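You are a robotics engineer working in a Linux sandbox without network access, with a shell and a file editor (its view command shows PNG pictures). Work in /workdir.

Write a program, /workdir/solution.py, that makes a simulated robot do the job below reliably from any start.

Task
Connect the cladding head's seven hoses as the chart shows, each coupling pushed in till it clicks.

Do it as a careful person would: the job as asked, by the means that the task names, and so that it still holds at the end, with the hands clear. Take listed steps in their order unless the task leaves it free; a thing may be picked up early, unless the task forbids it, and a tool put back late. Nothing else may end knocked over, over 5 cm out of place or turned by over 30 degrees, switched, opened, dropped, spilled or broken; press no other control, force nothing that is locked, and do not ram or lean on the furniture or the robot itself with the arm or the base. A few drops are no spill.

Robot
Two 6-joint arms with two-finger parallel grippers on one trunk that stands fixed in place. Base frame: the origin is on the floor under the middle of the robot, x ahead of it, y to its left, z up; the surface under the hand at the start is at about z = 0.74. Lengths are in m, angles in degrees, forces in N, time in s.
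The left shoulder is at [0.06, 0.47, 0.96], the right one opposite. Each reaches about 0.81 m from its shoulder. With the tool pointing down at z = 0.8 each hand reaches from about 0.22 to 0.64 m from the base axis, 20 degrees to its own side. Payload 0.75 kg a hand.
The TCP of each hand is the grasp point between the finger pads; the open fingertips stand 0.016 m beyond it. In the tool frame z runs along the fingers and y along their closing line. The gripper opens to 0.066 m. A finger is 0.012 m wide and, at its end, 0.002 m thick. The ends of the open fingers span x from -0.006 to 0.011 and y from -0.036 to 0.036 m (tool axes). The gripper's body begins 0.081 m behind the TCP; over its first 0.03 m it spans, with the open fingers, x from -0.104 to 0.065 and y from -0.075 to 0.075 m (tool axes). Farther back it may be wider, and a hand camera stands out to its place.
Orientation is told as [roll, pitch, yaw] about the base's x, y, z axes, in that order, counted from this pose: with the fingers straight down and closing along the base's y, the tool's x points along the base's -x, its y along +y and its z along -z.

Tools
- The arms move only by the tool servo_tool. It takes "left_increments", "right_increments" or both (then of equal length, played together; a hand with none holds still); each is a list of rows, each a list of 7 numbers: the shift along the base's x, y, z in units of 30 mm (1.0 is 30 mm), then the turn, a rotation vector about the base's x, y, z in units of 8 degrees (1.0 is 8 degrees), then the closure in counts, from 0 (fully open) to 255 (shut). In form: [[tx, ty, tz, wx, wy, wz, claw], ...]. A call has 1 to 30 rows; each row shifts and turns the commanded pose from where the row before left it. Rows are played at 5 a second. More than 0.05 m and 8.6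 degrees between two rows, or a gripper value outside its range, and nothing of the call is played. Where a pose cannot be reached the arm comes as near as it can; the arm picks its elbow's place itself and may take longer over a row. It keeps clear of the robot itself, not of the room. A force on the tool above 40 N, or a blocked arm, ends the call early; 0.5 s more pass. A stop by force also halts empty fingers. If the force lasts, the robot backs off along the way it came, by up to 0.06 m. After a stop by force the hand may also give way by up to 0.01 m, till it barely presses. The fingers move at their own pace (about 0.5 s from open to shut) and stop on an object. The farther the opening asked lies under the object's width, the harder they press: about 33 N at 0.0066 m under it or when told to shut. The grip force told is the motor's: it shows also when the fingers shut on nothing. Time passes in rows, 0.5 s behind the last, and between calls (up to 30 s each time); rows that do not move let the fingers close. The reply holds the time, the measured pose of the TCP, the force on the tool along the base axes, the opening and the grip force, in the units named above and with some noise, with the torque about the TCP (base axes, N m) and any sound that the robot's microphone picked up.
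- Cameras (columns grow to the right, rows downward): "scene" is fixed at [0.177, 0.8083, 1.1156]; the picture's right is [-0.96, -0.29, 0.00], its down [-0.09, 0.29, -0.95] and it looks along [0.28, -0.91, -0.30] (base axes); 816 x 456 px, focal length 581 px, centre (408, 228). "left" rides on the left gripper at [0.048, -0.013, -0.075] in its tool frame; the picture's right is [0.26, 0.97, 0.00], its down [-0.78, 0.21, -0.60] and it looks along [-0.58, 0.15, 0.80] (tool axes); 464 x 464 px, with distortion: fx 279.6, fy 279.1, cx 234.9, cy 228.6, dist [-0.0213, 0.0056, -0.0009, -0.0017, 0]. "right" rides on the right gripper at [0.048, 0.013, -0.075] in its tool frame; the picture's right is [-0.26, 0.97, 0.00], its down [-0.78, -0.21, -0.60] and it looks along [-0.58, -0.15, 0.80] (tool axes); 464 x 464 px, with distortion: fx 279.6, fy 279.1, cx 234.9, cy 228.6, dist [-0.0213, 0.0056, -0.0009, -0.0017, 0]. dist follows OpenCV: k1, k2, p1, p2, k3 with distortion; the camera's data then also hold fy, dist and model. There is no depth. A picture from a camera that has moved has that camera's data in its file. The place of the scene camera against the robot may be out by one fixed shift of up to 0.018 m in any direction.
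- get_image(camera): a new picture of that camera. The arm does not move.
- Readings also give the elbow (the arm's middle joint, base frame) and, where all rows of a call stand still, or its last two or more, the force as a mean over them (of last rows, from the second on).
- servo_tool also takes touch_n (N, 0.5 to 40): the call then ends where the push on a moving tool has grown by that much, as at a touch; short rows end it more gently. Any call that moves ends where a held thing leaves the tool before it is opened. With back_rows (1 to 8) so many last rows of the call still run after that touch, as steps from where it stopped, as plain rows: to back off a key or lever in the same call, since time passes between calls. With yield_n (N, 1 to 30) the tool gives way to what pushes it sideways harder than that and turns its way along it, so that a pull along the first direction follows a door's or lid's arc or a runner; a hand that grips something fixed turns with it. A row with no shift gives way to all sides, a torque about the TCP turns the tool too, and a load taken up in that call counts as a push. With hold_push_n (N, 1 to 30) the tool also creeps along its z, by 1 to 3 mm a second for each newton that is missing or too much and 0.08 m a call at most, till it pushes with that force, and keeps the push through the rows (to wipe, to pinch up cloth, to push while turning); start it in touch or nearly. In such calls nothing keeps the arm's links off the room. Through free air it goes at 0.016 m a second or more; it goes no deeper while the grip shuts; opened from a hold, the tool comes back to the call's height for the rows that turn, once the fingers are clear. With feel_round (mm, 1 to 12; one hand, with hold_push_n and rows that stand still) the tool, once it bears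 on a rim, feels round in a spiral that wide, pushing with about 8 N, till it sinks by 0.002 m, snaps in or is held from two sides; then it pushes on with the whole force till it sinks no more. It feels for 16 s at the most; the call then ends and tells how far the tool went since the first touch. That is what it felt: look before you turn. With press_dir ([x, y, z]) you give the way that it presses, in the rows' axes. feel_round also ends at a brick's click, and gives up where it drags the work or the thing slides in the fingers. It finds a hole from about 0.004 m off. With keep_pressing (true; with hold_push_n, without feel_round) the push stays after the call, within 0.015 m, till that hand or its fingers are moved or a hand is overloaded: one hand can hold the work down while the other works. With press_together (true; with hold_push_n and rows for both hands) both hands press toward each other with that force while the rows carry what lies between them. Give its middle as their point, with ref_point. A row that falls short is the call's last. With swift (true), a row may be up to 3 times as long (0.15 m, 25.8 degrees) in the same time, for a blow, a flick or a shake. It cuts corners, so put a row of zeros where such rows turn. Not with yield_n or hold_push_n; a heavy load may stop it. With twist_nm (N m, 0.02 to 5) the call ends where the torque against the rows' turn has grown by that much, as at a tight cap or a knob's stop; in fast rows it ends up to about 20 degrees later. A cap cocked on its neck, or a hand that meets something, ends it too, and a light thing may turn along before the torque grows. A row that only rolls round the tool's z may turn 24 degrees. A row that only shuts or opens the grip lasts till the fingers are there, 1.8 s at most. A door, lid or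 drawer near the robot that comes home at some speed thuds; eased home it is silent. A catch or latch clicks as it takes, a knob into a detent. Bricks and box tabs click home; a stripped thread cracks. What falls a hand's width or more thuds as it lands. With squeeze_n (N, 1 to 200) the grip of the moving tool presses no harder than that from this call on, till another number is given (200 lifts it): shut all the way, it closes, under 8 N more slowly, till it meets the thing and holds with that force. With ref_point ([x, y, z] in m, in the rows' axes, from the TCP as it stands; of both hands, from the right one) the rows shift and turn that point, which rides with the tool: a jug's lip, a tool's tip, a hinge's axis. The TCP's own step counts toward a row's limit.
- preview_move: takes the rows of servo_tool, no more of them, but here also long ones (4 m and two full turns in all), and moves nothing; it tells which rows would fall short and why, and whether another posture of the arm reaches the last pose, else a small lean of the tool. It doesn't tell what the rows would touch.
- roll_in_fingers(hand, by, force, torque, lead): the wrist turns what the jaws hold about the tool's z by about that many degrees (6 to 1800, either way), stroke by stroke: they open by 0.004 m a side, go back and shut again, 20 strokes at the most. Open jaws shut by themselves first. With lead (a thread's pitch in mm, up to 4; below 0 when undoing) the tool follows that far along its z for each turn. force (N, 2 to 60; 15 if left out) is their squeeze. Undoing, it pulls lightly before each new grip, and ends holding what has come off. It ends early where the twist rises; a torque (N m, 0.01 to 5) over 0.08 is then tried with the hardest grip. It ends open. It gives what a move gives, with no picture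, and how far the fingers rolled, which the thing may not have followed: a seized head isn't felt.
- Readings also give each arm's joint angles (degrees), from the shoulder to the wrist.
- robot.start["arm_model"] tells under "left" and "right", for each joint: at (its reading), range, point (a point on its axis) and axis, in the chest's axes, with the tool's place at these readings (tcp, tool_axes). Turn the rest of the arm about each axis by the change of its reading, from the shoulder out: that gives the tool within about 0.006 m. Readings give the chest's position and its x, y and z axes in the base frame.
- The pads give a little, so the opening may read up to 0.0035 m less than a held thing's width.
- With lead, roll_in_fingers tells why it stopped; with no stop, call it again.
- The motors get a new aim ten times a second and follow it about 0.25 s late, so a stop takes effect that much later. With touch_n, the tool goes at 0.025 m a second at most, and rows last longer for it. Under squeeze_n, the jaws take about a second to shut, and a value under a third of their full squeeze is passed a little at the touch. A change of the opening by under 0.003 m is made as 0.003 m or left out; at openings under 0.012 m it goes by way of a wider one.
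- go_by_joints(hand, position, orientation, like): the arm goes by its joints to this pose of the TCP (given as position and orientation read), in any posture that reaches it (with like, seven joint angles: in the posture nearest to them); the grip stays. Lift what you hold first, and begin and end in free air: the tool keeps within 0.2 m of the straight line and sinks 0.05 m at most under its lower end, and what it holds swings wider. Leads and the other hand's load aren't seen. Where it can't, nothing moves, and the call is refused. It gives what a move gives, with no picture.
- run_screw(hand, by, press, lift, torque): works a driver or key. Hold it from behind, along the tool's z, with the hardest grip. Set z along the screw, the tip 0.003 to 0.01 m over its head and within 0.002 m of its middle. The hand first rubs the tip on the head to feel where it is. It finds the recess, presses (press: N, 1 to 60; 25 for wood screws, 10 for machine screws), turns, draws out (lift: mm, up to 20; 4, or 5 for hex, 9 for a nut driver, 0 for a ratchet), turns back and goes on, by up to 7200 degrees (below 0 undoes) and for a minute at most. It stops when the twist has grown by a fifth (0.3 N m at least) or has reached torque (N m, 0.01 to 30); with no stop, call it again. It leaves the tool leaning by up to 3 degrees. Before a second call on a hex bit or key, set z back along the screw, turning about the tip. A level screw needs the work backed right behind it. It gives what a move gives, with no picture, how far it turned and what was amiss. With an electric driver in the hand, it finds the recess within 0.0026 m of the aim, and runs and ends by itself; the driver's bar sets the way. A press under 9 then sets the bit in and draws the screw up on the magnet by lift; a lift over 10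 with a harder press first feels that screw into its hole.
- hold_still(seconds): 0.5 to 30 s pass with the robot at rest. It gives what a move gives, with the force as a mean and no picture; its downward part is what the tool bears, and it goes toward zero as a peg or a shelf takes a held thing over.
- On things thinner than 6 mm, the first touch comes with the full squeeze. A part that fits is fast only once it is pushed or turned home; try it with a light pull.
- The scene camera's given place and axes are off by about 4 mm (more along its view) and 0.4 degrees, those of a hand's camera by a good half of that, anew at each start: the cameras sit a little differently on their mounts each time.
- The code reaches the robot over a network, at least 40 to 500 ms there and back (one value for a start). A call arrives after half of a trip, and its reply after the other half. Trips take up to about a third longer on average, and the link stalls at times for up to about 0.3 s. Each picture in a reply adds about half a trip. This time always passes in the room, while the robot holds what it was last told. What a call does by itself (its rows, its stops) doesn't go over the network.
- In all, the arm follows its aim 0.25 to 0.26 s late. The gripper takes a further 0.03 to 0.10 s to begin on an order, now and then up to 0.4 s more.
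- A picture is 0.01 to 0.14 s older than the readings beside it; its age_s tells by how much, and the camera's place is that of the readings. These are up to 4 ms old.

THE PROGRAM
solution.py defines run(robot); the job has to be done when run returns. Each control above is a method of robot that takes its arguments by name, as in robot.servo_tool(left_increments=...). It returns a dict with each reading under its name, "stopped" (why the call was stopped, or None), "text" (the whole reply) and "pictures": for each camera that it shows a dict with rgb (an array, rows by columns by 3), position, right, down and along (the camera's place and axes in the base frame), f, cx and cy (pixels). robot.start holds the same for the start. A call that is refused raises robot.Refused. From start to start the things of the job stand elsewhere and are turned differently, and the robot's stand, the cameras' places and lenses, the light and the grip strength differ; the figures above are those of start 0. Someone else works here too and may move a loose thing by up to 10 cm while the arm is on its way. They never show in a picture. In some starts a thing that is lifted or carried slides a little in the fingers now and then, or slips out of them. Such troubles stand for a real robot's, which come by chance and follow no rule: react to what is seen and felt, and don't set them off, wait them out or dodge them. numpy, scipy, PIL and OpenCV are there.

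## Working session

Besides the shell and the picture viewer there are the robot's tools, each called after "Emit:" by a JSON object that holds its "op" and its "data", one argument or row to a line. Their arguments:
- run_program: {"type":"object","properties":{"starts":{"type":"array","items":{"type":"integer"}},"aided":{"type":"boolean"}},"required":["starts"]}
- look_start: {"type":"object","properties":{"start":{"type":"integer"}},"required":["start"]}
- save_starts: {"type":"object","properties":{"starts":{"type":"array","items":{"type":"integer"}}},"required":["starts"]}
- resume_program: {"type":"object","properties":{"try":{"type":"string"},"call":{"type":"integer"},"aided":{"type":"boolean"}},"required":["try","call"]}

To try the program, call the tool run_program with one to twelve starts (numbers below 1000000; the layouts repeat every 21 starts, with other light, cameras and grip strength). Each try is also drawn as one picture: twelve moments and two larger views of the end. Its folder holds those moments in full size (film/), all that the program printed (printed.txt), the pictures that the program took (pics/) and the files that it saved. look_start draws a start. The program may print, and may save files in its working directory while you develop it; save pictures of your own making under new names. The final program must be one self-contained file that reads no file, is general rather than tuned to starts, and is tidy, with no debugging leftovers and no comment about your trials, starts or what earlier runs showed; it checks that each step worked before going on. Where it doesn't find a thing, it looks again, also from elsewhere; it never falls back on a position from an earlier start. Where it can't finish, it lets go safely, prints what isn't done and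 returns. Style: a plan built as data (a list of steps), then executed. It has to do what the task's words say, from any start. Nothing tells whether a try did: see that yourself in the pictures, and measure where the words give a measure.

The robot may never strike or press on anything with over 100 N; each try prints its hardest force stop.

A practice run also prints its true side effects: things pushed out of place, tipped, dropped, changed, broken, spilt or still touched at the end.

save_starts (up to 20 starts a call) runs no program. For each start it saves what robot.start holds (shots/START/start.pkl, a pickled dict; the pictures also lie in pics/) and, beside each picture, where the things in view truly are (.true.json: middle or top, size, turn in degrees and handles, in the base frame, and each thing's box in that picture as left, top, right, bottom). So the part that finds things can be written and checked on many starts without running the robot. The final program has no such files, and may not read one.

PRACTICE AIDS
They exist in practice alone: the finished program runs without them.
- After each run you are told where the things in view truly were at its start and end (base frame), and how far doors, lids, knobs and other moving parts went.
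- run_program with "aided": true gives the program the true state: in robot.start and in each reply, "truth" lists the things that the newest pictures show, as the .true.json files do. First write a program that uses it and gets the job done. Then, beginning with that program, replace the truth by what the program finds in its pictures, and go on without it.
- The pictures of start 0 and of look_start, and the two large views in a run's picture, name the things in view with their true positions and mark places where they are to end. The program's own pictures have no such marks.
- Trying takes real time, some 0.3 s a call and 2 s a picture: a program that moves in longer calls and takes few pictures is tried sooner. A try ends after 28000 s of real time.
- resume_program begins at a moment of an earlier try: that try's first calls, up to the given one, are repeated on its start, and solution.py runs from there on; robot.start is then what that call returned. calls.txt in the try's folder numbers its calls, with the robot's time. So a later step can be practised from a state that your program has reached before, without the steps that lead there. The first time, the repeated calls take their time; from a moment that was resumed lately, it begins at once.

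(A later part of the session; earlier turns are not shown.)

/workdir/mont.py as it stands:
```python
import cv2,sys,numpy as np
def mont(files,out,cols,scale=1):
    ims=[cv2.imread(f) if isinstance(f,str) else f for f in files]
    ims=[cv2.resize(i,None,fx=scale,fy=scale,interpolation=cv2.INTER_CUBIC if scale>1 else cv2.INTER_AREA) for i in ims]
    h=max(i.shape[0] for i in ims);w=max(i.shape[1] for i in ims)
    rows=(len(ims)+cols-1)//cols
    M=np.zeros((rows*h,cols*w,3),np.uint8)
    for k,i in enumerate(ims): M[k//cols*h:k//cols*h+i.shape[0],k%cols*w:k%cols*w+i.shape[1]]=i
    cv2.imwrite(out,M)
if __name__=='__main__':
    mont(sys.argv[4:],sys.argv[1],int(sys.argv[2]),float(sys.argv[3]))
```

View /workdir/tmp/a.png

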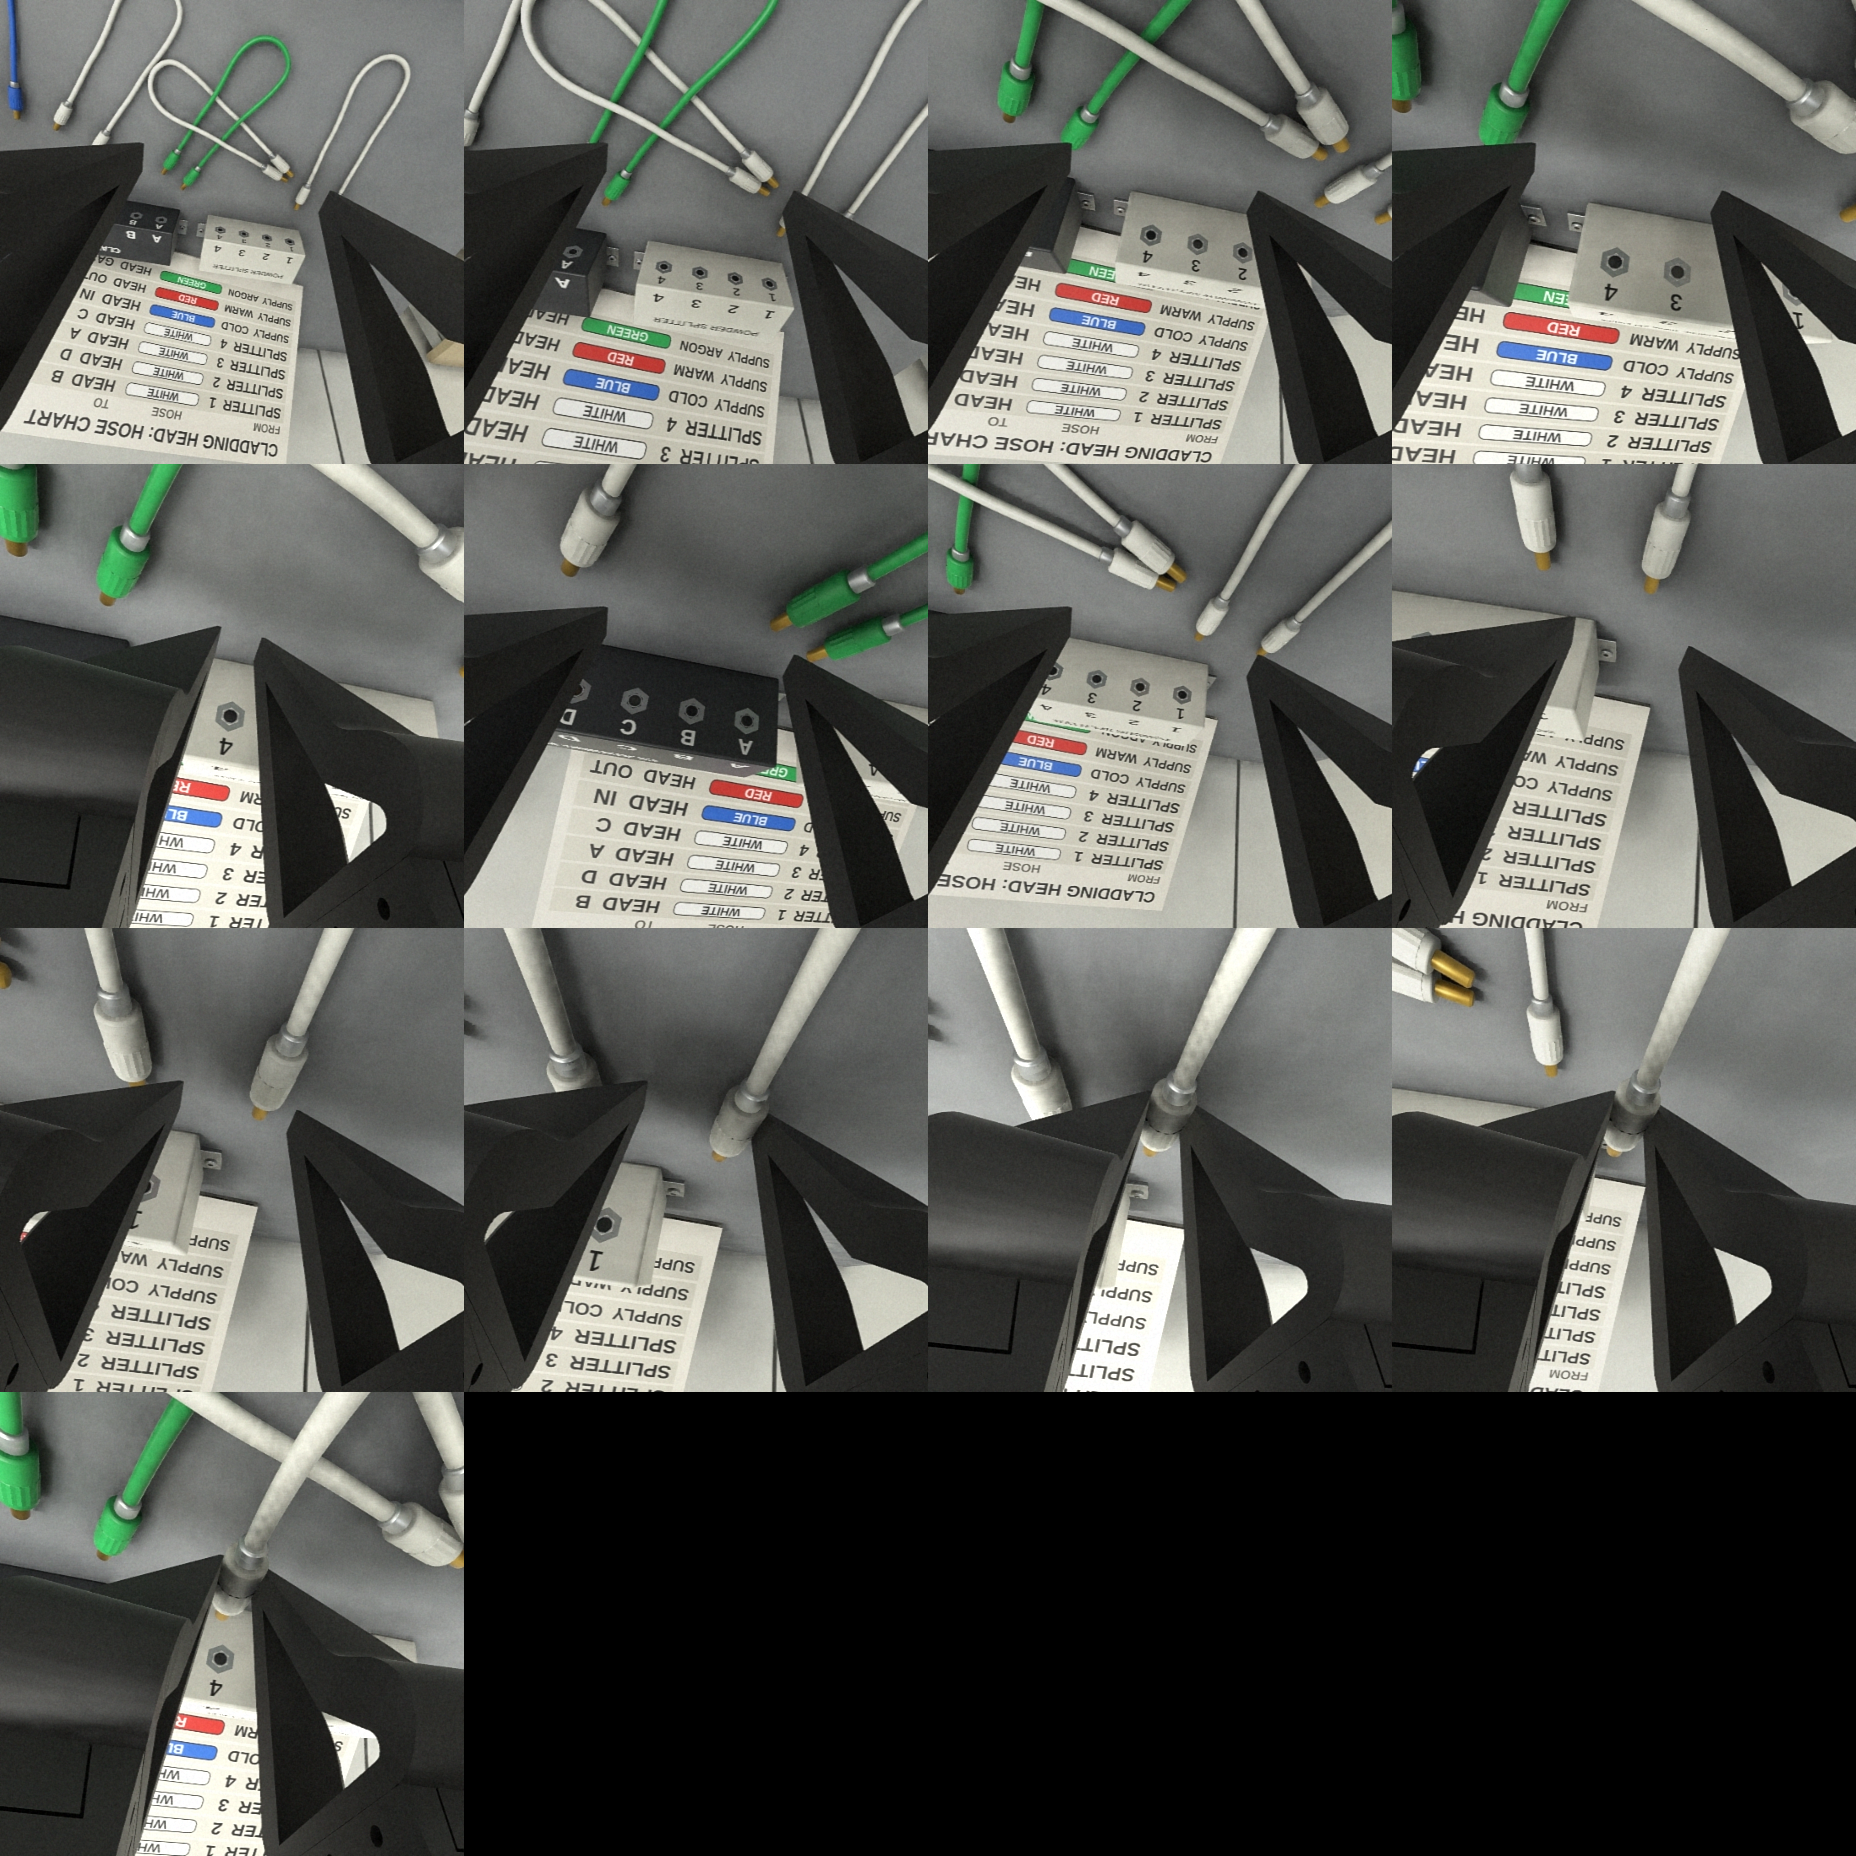

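Emit:
{"op": "save_starts", "data": {
  "starts": [63,84,105,126,147,168,189,210,231,252]
}}

```text
shots/63: start.pkl, pics/000_scene.true.json, pics/000_right.true.json, pics/000_left.true.json
shots/84: start.pkl, pics/000_scene.true.json, pics/000_right.true.json, pics/000_left.true.json
shots/105: start.pkl, pics/000_scene.true.json, pics/000_right.true.json, pics/000_left.true.json
shots/126: start.pkl, pics/000_scene.true.json, pics/000_right.true.json, pics/000_left.true.json
shots/147: start.pkl, pics/000_scene.true.json, pics/000_right.true.json, pics/000_left.true.json
shots/168: start.pkl, pics/000_scene.true.json, pics/000_right.true.json, pics/000_left.true.json
shots/189: start.pkl, pics/000_scene.true.json, pics/000_right.true.json, pics/000_left.true.json
shots/210: start.pkl, pics/000_scene.true.json, pics/000_right.true.json, pics/000_left.true.json
shots/231: start.pkl, pics/000_scene.true.json, pics/000_right.true.json, pics/000_left.true.json
shots/252: start.pkl, pics/000_scene.true.json, pics/000_right.true.json, pics/000_left.true.json
```

```bash
cd /workdir; python3 mont.py tmp/a.png 2 1 runs/003_start0/pics/0{29,32}_scene.png shots/{63,84,105,126,147,168}/pics/000_scene.png; cat runs/003_start0/pics/031_left.json
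```

```text
{"position": [0.3781, 0.1519, 0.824], "right": [-0.2158, 0.9679, -0.1295], "down": [0.3674, 0.2033, 0.9076], "along": [0.9047, 0.1483, -0.3994], "f": 279.6, "cx": 234.9, "cy": 228.6, "fy": 279.1, "dist": [-0.0213, 0.0056, -0.0009, -0.0017, 0], "model": "radial", "age_s": 0.03}
```

View /workdir/tmp/a.png

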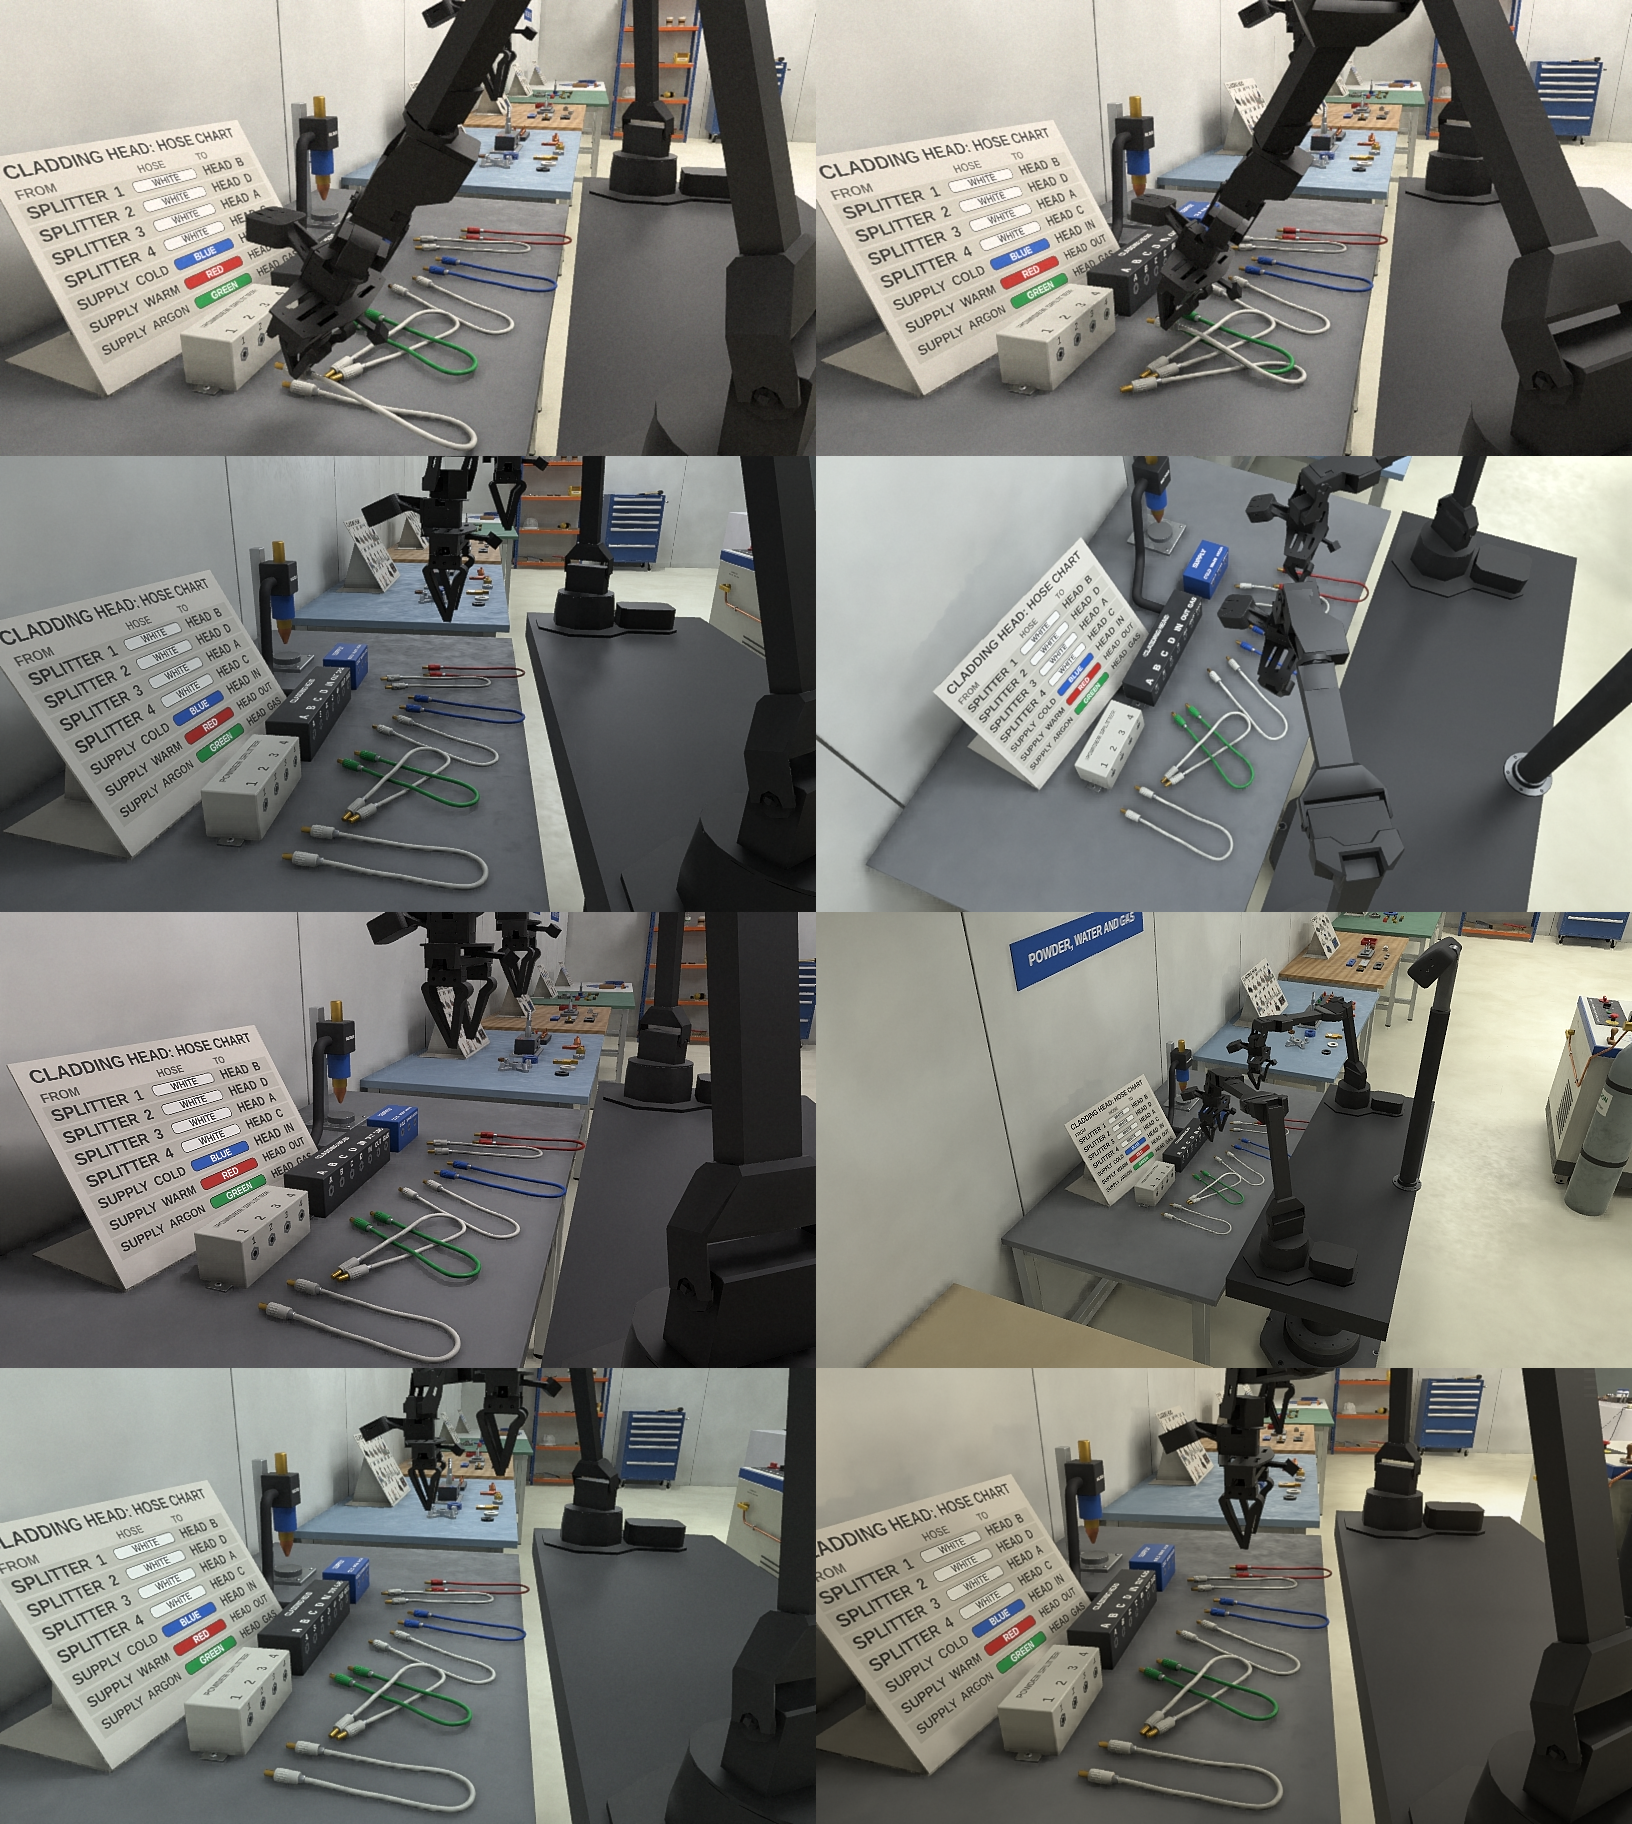

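```bash
cd /workdir; cat > devlib.py <<'E'
import numpy as np, cv2, json, pickle, glob, os
from scipy.spatial.transform import Rotation as Rot
from scipy.optimize import least_squares
np.set_printoptions(precision=4,suppress=True,linewidth=160)
class Cam:
    def __init__(s,d,img=None):
        s.d=d; s.p=np.array(d['position'],float)
        s.R=Rot.from_matrix(np.array([d['right'],d['down'],d['along']],float).T).as_matrix()
        s.K=np.array([[d['f'],0,d['cx']],[0,d.get('fy',d['f']),d['cy']],[0,0,1.]])
        s.dist=np.array(d.get('dist',[0]*5),float); s.img=img
    def proj(s,X,p=None,R=None):
        p=s.p if p is None else p; R=s.R if R is None else R
        X=np.asarray(X,float); c=(X-p)@R
        x=c[...,0]/c[...,2]; y=c[...,1]/c[...,2]; r=x*x+y*y; k1,k2,p1,p2,k3=s.dist
        g=1+r*(k1+r*(k2+r*k3))
        return np.stack([s.K[0,0]*(x*g+2*p1*x*y+p2*(r+2*x*x))+s.K[0,2],s.K[1,1]*(y*g+p1*(r+2*y*y)+2*p2*x*y)+s.K[1,2]],-1)
    def ray(s,uv):
        uv=np.asarray(uv,float).reshape(-1,1,2); n=cv2.undistortPoints(uv,s.K,s.dist).reshape(-1,2)
        return np.c_[n,np.ones(len(n))]@s.R.T
    def onz(s,uv,z):
        r=s.ray(uv); return s.p+r*((z-s.p[2])/r[:,2])[:,None]
def load(f):
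    f=f[:-4] if f.endswith('.png') else f
    return Cam(json.load(open(f+'.json')),cv2.imread(f+'.png'))
E
python3 - <<'E'
from devlib import *
# scene-camera offset against the true coupling boxes
for s in [0,21,42,63,84,105,147,168,189,210,1,2,3,6,9]:
    c=load(f'shots/{s}/pics/000_scene'); T=json.load(open(f'shots/{s}/pics/000_scene.true.json'))['things']
    e=[c.proj(t['centre'])-[(t['box'][0]+t['box'][2])/2,(t['box'][1]+t['box'][3])/2] for t in T if 'coupling' in t['name']]
    out=[np.mean(e,0)]
    for h in ['left','right']:
        c=load(f'shots/{s}/pics/000_{h}'); T=json.load(open(f'shots/{s}/pics/000_{h}.true.json'))['things']
        e=[c.proj(t['centre'])-[(t['box'][0]+t['box'][2])/2,(t['box'][1]+t['box'][3])/2] for t in T if 'coupling' in t['name'] and 'box' in t and t['box'] and min(t['box'])>0 and max(t['box'])<463]
        out.append(np.mean(e,0))
    print(s,np.round(out,1).tolist())
E
python3 - <<'E'
import cv2
a=cv2.imread('/workdir/shots/105/pics/000_scene.png')[100:400,0:440]
cv2.imwrite('/workdir/tmp/a.png',cv2.resize(a,None,fx=3,fy=3,interpolation=cv2.INTER_CUBIC))
E
```

```text
0 [[-0.8, -9.2], [-18.7, 1.3], [7.1, -1.9]]
21 [[4.8, 1.0], [-13.9, 5.9], [4.8, -0.6]]
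42 [[-7.4, 7.3], [-20.0, 2.6], [2.0, -2.0]]
63 [[-8.6, 4.4], [-18.6, 3.3], [3.9, -1.5]]Traceback (most recent call last):
  File "<stdin>", line 5, in <module>
KeyError: 'box'
```

View /workdir/tmp/a.png

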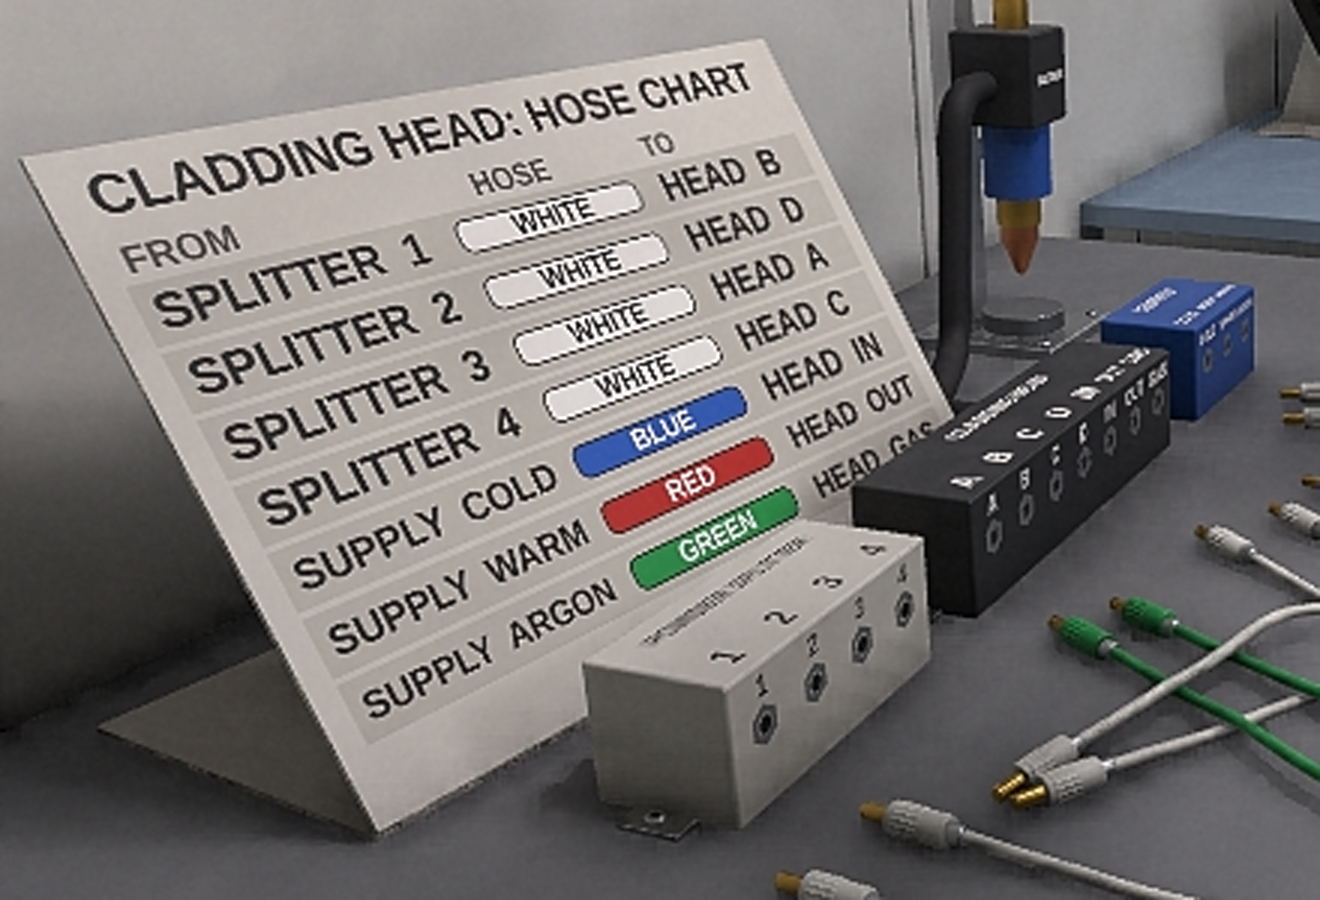

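```bash
cd /workdir; cat > kin.py <<'E'
import numpy as np
from scipy.spatial.transform import Rotation as Rot
DOWN=np.diag([-1.,1,-1])
def Rof(o): return Rot.from_euler('xyz',o,degrees=True).as_matrix()@DOWN
def ofR(R): return Rot.from_matrix(R@DOWN).as_euler('xyz',degrees=True)
def rot(v):
    a=np.linalg.norm(v)
    if a<1e-12: return np.eye(3)
    x,y,z=v/a; K=np.array([[0,-z,y],[z,0,-x],[-y,x,0]])
    return np.eye(3)+np.sin(a)*K+(1-np.cos(a))*K@K
def log(R): return Rot.from_matrix(R).as_rotvec()
J=[0,1,3,4,5,6]
class Kin:
    def __init__(s,m,chest=(0,0,0.96)):
        s.q0=np.radians(m['at'])[J]; s.pt=np.array(m['point'])[J]+chest; s.ax=np.array(m['axis'])[J]
        s.ax/=np.linalg.norm(s.ax,axis=1)[:,None]
        s.lim=np.radians(m['range'])[J]; s.p0=np.array(m['tcp'])+chest
        s.R0=Rot.from_matrix(np.array(m['tool_axes']).T).as_matrix()
    def fk(s,q,full=False):
        R=np.eye(3);t=np.zeros(3);P=[];A=[]
        for i in range(6):
            P.append(R@s.pt[i]+t);A.append(R@s.ax[i])
            Q=rot(s.ax[i]*(q[i]-s.q0[i])); t=t+R@(s.pt[i]-Q@s.pt[i]); R=R@Q
        p=R@s.p0+t
        return (p,R@s.R0,np.array(P),np.array(A)) if full else (p,R@s.R0)
    def jac(s,q):
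        p,R,P,A=s.fk(q,True); return p,R,np.vstack([np.cross(A,p-P).T,A.T])
    def ik(s,p,R,q):
        q=np.array(q,float)
        for it in range(60):
            a,B,Jm=s.jac(q); e=np.r_[p-a,0.2*log(R@B.T)]; Jm[3:]*=0.2
            if np.linalg.norm(e)<1e-4: return q,True
            d=Jm.T@np.linalg.solve(Jm@Jm.T+1e-5*np.eye(6),e)
            q=np.clip(q+d*min(1,0.3/np.abs(d).max()),s.lim[:,0],s.lim[:,1])
        return q,False
E
python3 - <<'E'
from kin import *
import pickle
np.set_printoptions(precision=3,suppress=True,linewidth=160)
st=pickle.load(open('shots/0/start.pkl','rb'))
K=Kin(st['arm_model']['left'])
p,R=K.fk(np.radians([23.5, 29.0, 121.4, -84.4, 9.1, 100.0])); print(p,ofR(R))
for pitch in [15,30,40]:
  for y in [0.35,0.2,0.1,0.0,-0.05,-0.1]:
    for roll in [0,-20,-35]:
        R=rot(np.radians([roll,0,0]))@Rof([0,-pitch,0])
        q,ok=K.ik(np.array([0.53,y,0.775]),R,K.q0)
        print(pitch,y,roll,np.degrees(q).round().astype(int) if ok else '-',end=' | ')
    print()
E
```

```text
[0.477 0.323 0.76 ] [  0.181 -30.029  -5.5  ]
15 0.35 0 [16 34 99 -8 32 22] | 15 0.35 -20 [  7  34 103  36  30 -20] | 15 0.35 -35 [  1  37 104  62  39 -44] | 
15 0.2 0 [ 33  44  81 -12  44  40] | 15 0.2 -20 [26 40 91 23 29 11] | 15 0.2 -35 [ 21  40  96  61  29 -26] | 
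15 0.1 0 [ 41  55  57 -12  57  47] | 15 0.1 -20 [36 48 74 12 34 30] | 15 0.1 -35 [32 47 82 49 26 -3] | 
15 0.0 0 - | 15 0.0 -20 [44 63 44  4 49 44] | 15 0.0 -35 [41 58 60 29 31 24] | 
15 -0.05 0 - | 15 -0.05 -20 - | 15 -0.05 -35 [44 67 41 20 38 37] | 
15 -0.1 0 - | 15 -0.1 -20 - | 15 -0.1 -35 - | 
30 0.35 0 [ 18  31 111 -45  12  60] | 30 0.35 -20 [  9  31 115  87  12 -69] | 30 0.35 -35 [  3  34 115 101  28 -80] | 
30 0.2 0 [ 36  40  93 -39  28  68] | 30 0.2 -20 [ 30  37 102   6   6  29] | 30 0.2 -35 [ 25  38 106 116  16 -77] | 
30 0.1 0 [ 45  50  72 -33  41  67] | 30 0.1 -20 [ 40  45  85 -20  16  63] | 30 0.1 -35 [ 36  44  92  98   6 -50] | 
30 0.0 0 - | 30 0.0 -20 [ 48  57  59 -20  31  67] | 30 0.0 -35 [45 54 71 -1 10 55] | 
30 -0.05 0 - | 30 -0.05 -20 [ 51  69  36 -17  43  66] | 30 -0.05 -35 [49 61 55 -8 19 65] | 
30 -0.1 0 - | 30 -0.1 -20 - | 30 -0.1 -35 - | 
40 0.35 0 [  19   31  117 -120   14  136] | 40 0.35 -20 [ 11  32 120 -26 -17  47] | 40 0.35 -35 [   5   35  121  134   31 -110] | 
40 0.2 0 [ 38  40  99 -72  25 102] | 40 0.2 -20 [  33   37  107 -137   10  174] | 40 0.2 -35 [ 28  38 111 -14 -21  57] | 
40 0.1 0 [ 47  49  78 -54  36  88] | 40 0.1 -20 [ 43  45  90 -78  15 122] | 40 0.1 -35 [ 40  45  96  19 -12  32] | 
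40 0.0 0 [ 54  66  44 -41  52  74] | 40 0.0 -20 [ 51  57  65 -48  26  96] | 40 0.0 -35 [ 48  54  74 -84  11 140] | 
40 -0.05 0 - | 40 -0.05 -20 [ 54  66  44 -38  36  86] | 40 -0.05 -35 [ 52  61  59 -54  17 111] | 
40 -0.1 0 - | 40 -0.1 -20 - | 40 -0.1 -35 - | 
```

```bash
cd /workdir; cat > exp_base.py <<'E'
import sys; sys.path.insert(0,'/workdir')
import numpy as np, time, pickle
from kin import *
np.set_printoptions(precision=4,suppress=True,linewidth=160)
class Bot:
    def __init__(s,robot):
        s.robot=robot; s.r=robot.start; s.log=[]
        s.K={h:Kin(pickle.load(open('/workdir/shots/0/start.pkl','rb'))['arm_model'][h]) if 'arm_model' not in s.r else Kin(s.r['arm_model'][h]) for h in ('left','right')}
        s.cmd={h:s.pose(h) for h in s.K}; s.claw={h:0 for h in s.K}; s.n=0
    def pose(s,h): return np.array(s.r[h+'_position']),Rof(s.r[h+'_orientation'])
    def q(s,h): return np.radians(s.r[h+'_joint angles'])[J]
    def rows(s,h,p,R,step=0.04,n=None):
        p0,R0=s.cmd[h]; dp=np.array(p)-p0; dw=np.degrees(log(R@R0.T))
        n=n or int(max(1,np.ceil(np.linalg.norm(dp)/step),np.ceil(np.linalg.norm(dw)/7)))
        s.cmd[h]=(np.array(p,float),R)
        return [[*map(float,dp/n/0.03),*map(float,dw/n/8),s.claw[h]]]*n
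    def move(s,h,p,R,claw=None,step=0.04,n=None,say=False,**kw):
        if claw is not None: s.claw[h]=claw
        r=s.call('servo_tool',**{h+'_increments':s.rows(h,p,R,step,n)},**kw)
        if say or r['stopped']: s.say(h)
        return r
    def say(s,h):
        r=s.r; a,B=s.pose(h)
        print(s.n,h,a,'err',((a-s.cmd[h][0])*1000).round(1),np.degrees(log(B@s.cmd[h][1].T)).round(1),'F',r[h+'_force'],'w',r[h+'_gripper_width'],r['stopped'],[l for l in r['text'].split('\n') if not l.startswith(('left','right','chest','clock'))])
    def call(s,name,**kw):
        s.n+=1; r=getattr(s.robot,name)(**kw); s.r=r; return r
    def pic(s,c,tag=None):
        s.n+=1; r=s.robot.get_image(camera=c)
        s.log.append(dict(n=s.n,cam=c,tag=tag,read={k:v for k,v in s.r.items() if k not in('pictures','text')},truth=r.get('truth'),cmd=dict(s.cmd)))
        pickle.dump(s.log,open('log.pkl','wb')); return r
E
cat > solution.py <<'E'
import sys; sys.path.insert(0,'/workdir')
from exp_base import *
def run(robot):
    b=Bot(robot); rng=np.random.default_rng(1)
    for h,sg in (('left',1),('right',-1)):
        o='right' if h=='left' else 'left'
        b.move(o,[0.28,-sg*0.40,1.05],Rof([0,0,0]))
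        k=0
        while k<24:
            p=np.array([rng.uniform(0.3,0.47),sg*rng.uniform(-0.05,0.40),rng.choice([0.82,0.85,0.9,0.98])])
            yaw=np.degrees(np.arctan2(0.1-p[1],0.68-p[0]))*rng.uniform(0,0.8)+rng.uniform(-15,15)
            R=rot(np.radians([0,0,yaw]))@rot(np.radians([-sg*rng.uniform(-10,30),0,0]))@Rof([0,-rng.uniform(0,30),0])
            q=b.q(h); p0,R0=b.cmd[h]; good=True
            for t in np.linspace(0,1,12):
                q,ok=b.K[h].ik(p0+(p-p0)*t,rot(log(R@R0.T)*t)@R0,q)
                good&=ok and q[4]>0.25 and q[1]<1.15
            if not good: continue
            b.move(h,p,R,say=True); b.pic(h); k+=1
        b.move(h,[0.28,sg*0.40,1.05],Rof([0,0,0]))
E
```

```text
(no output)
```

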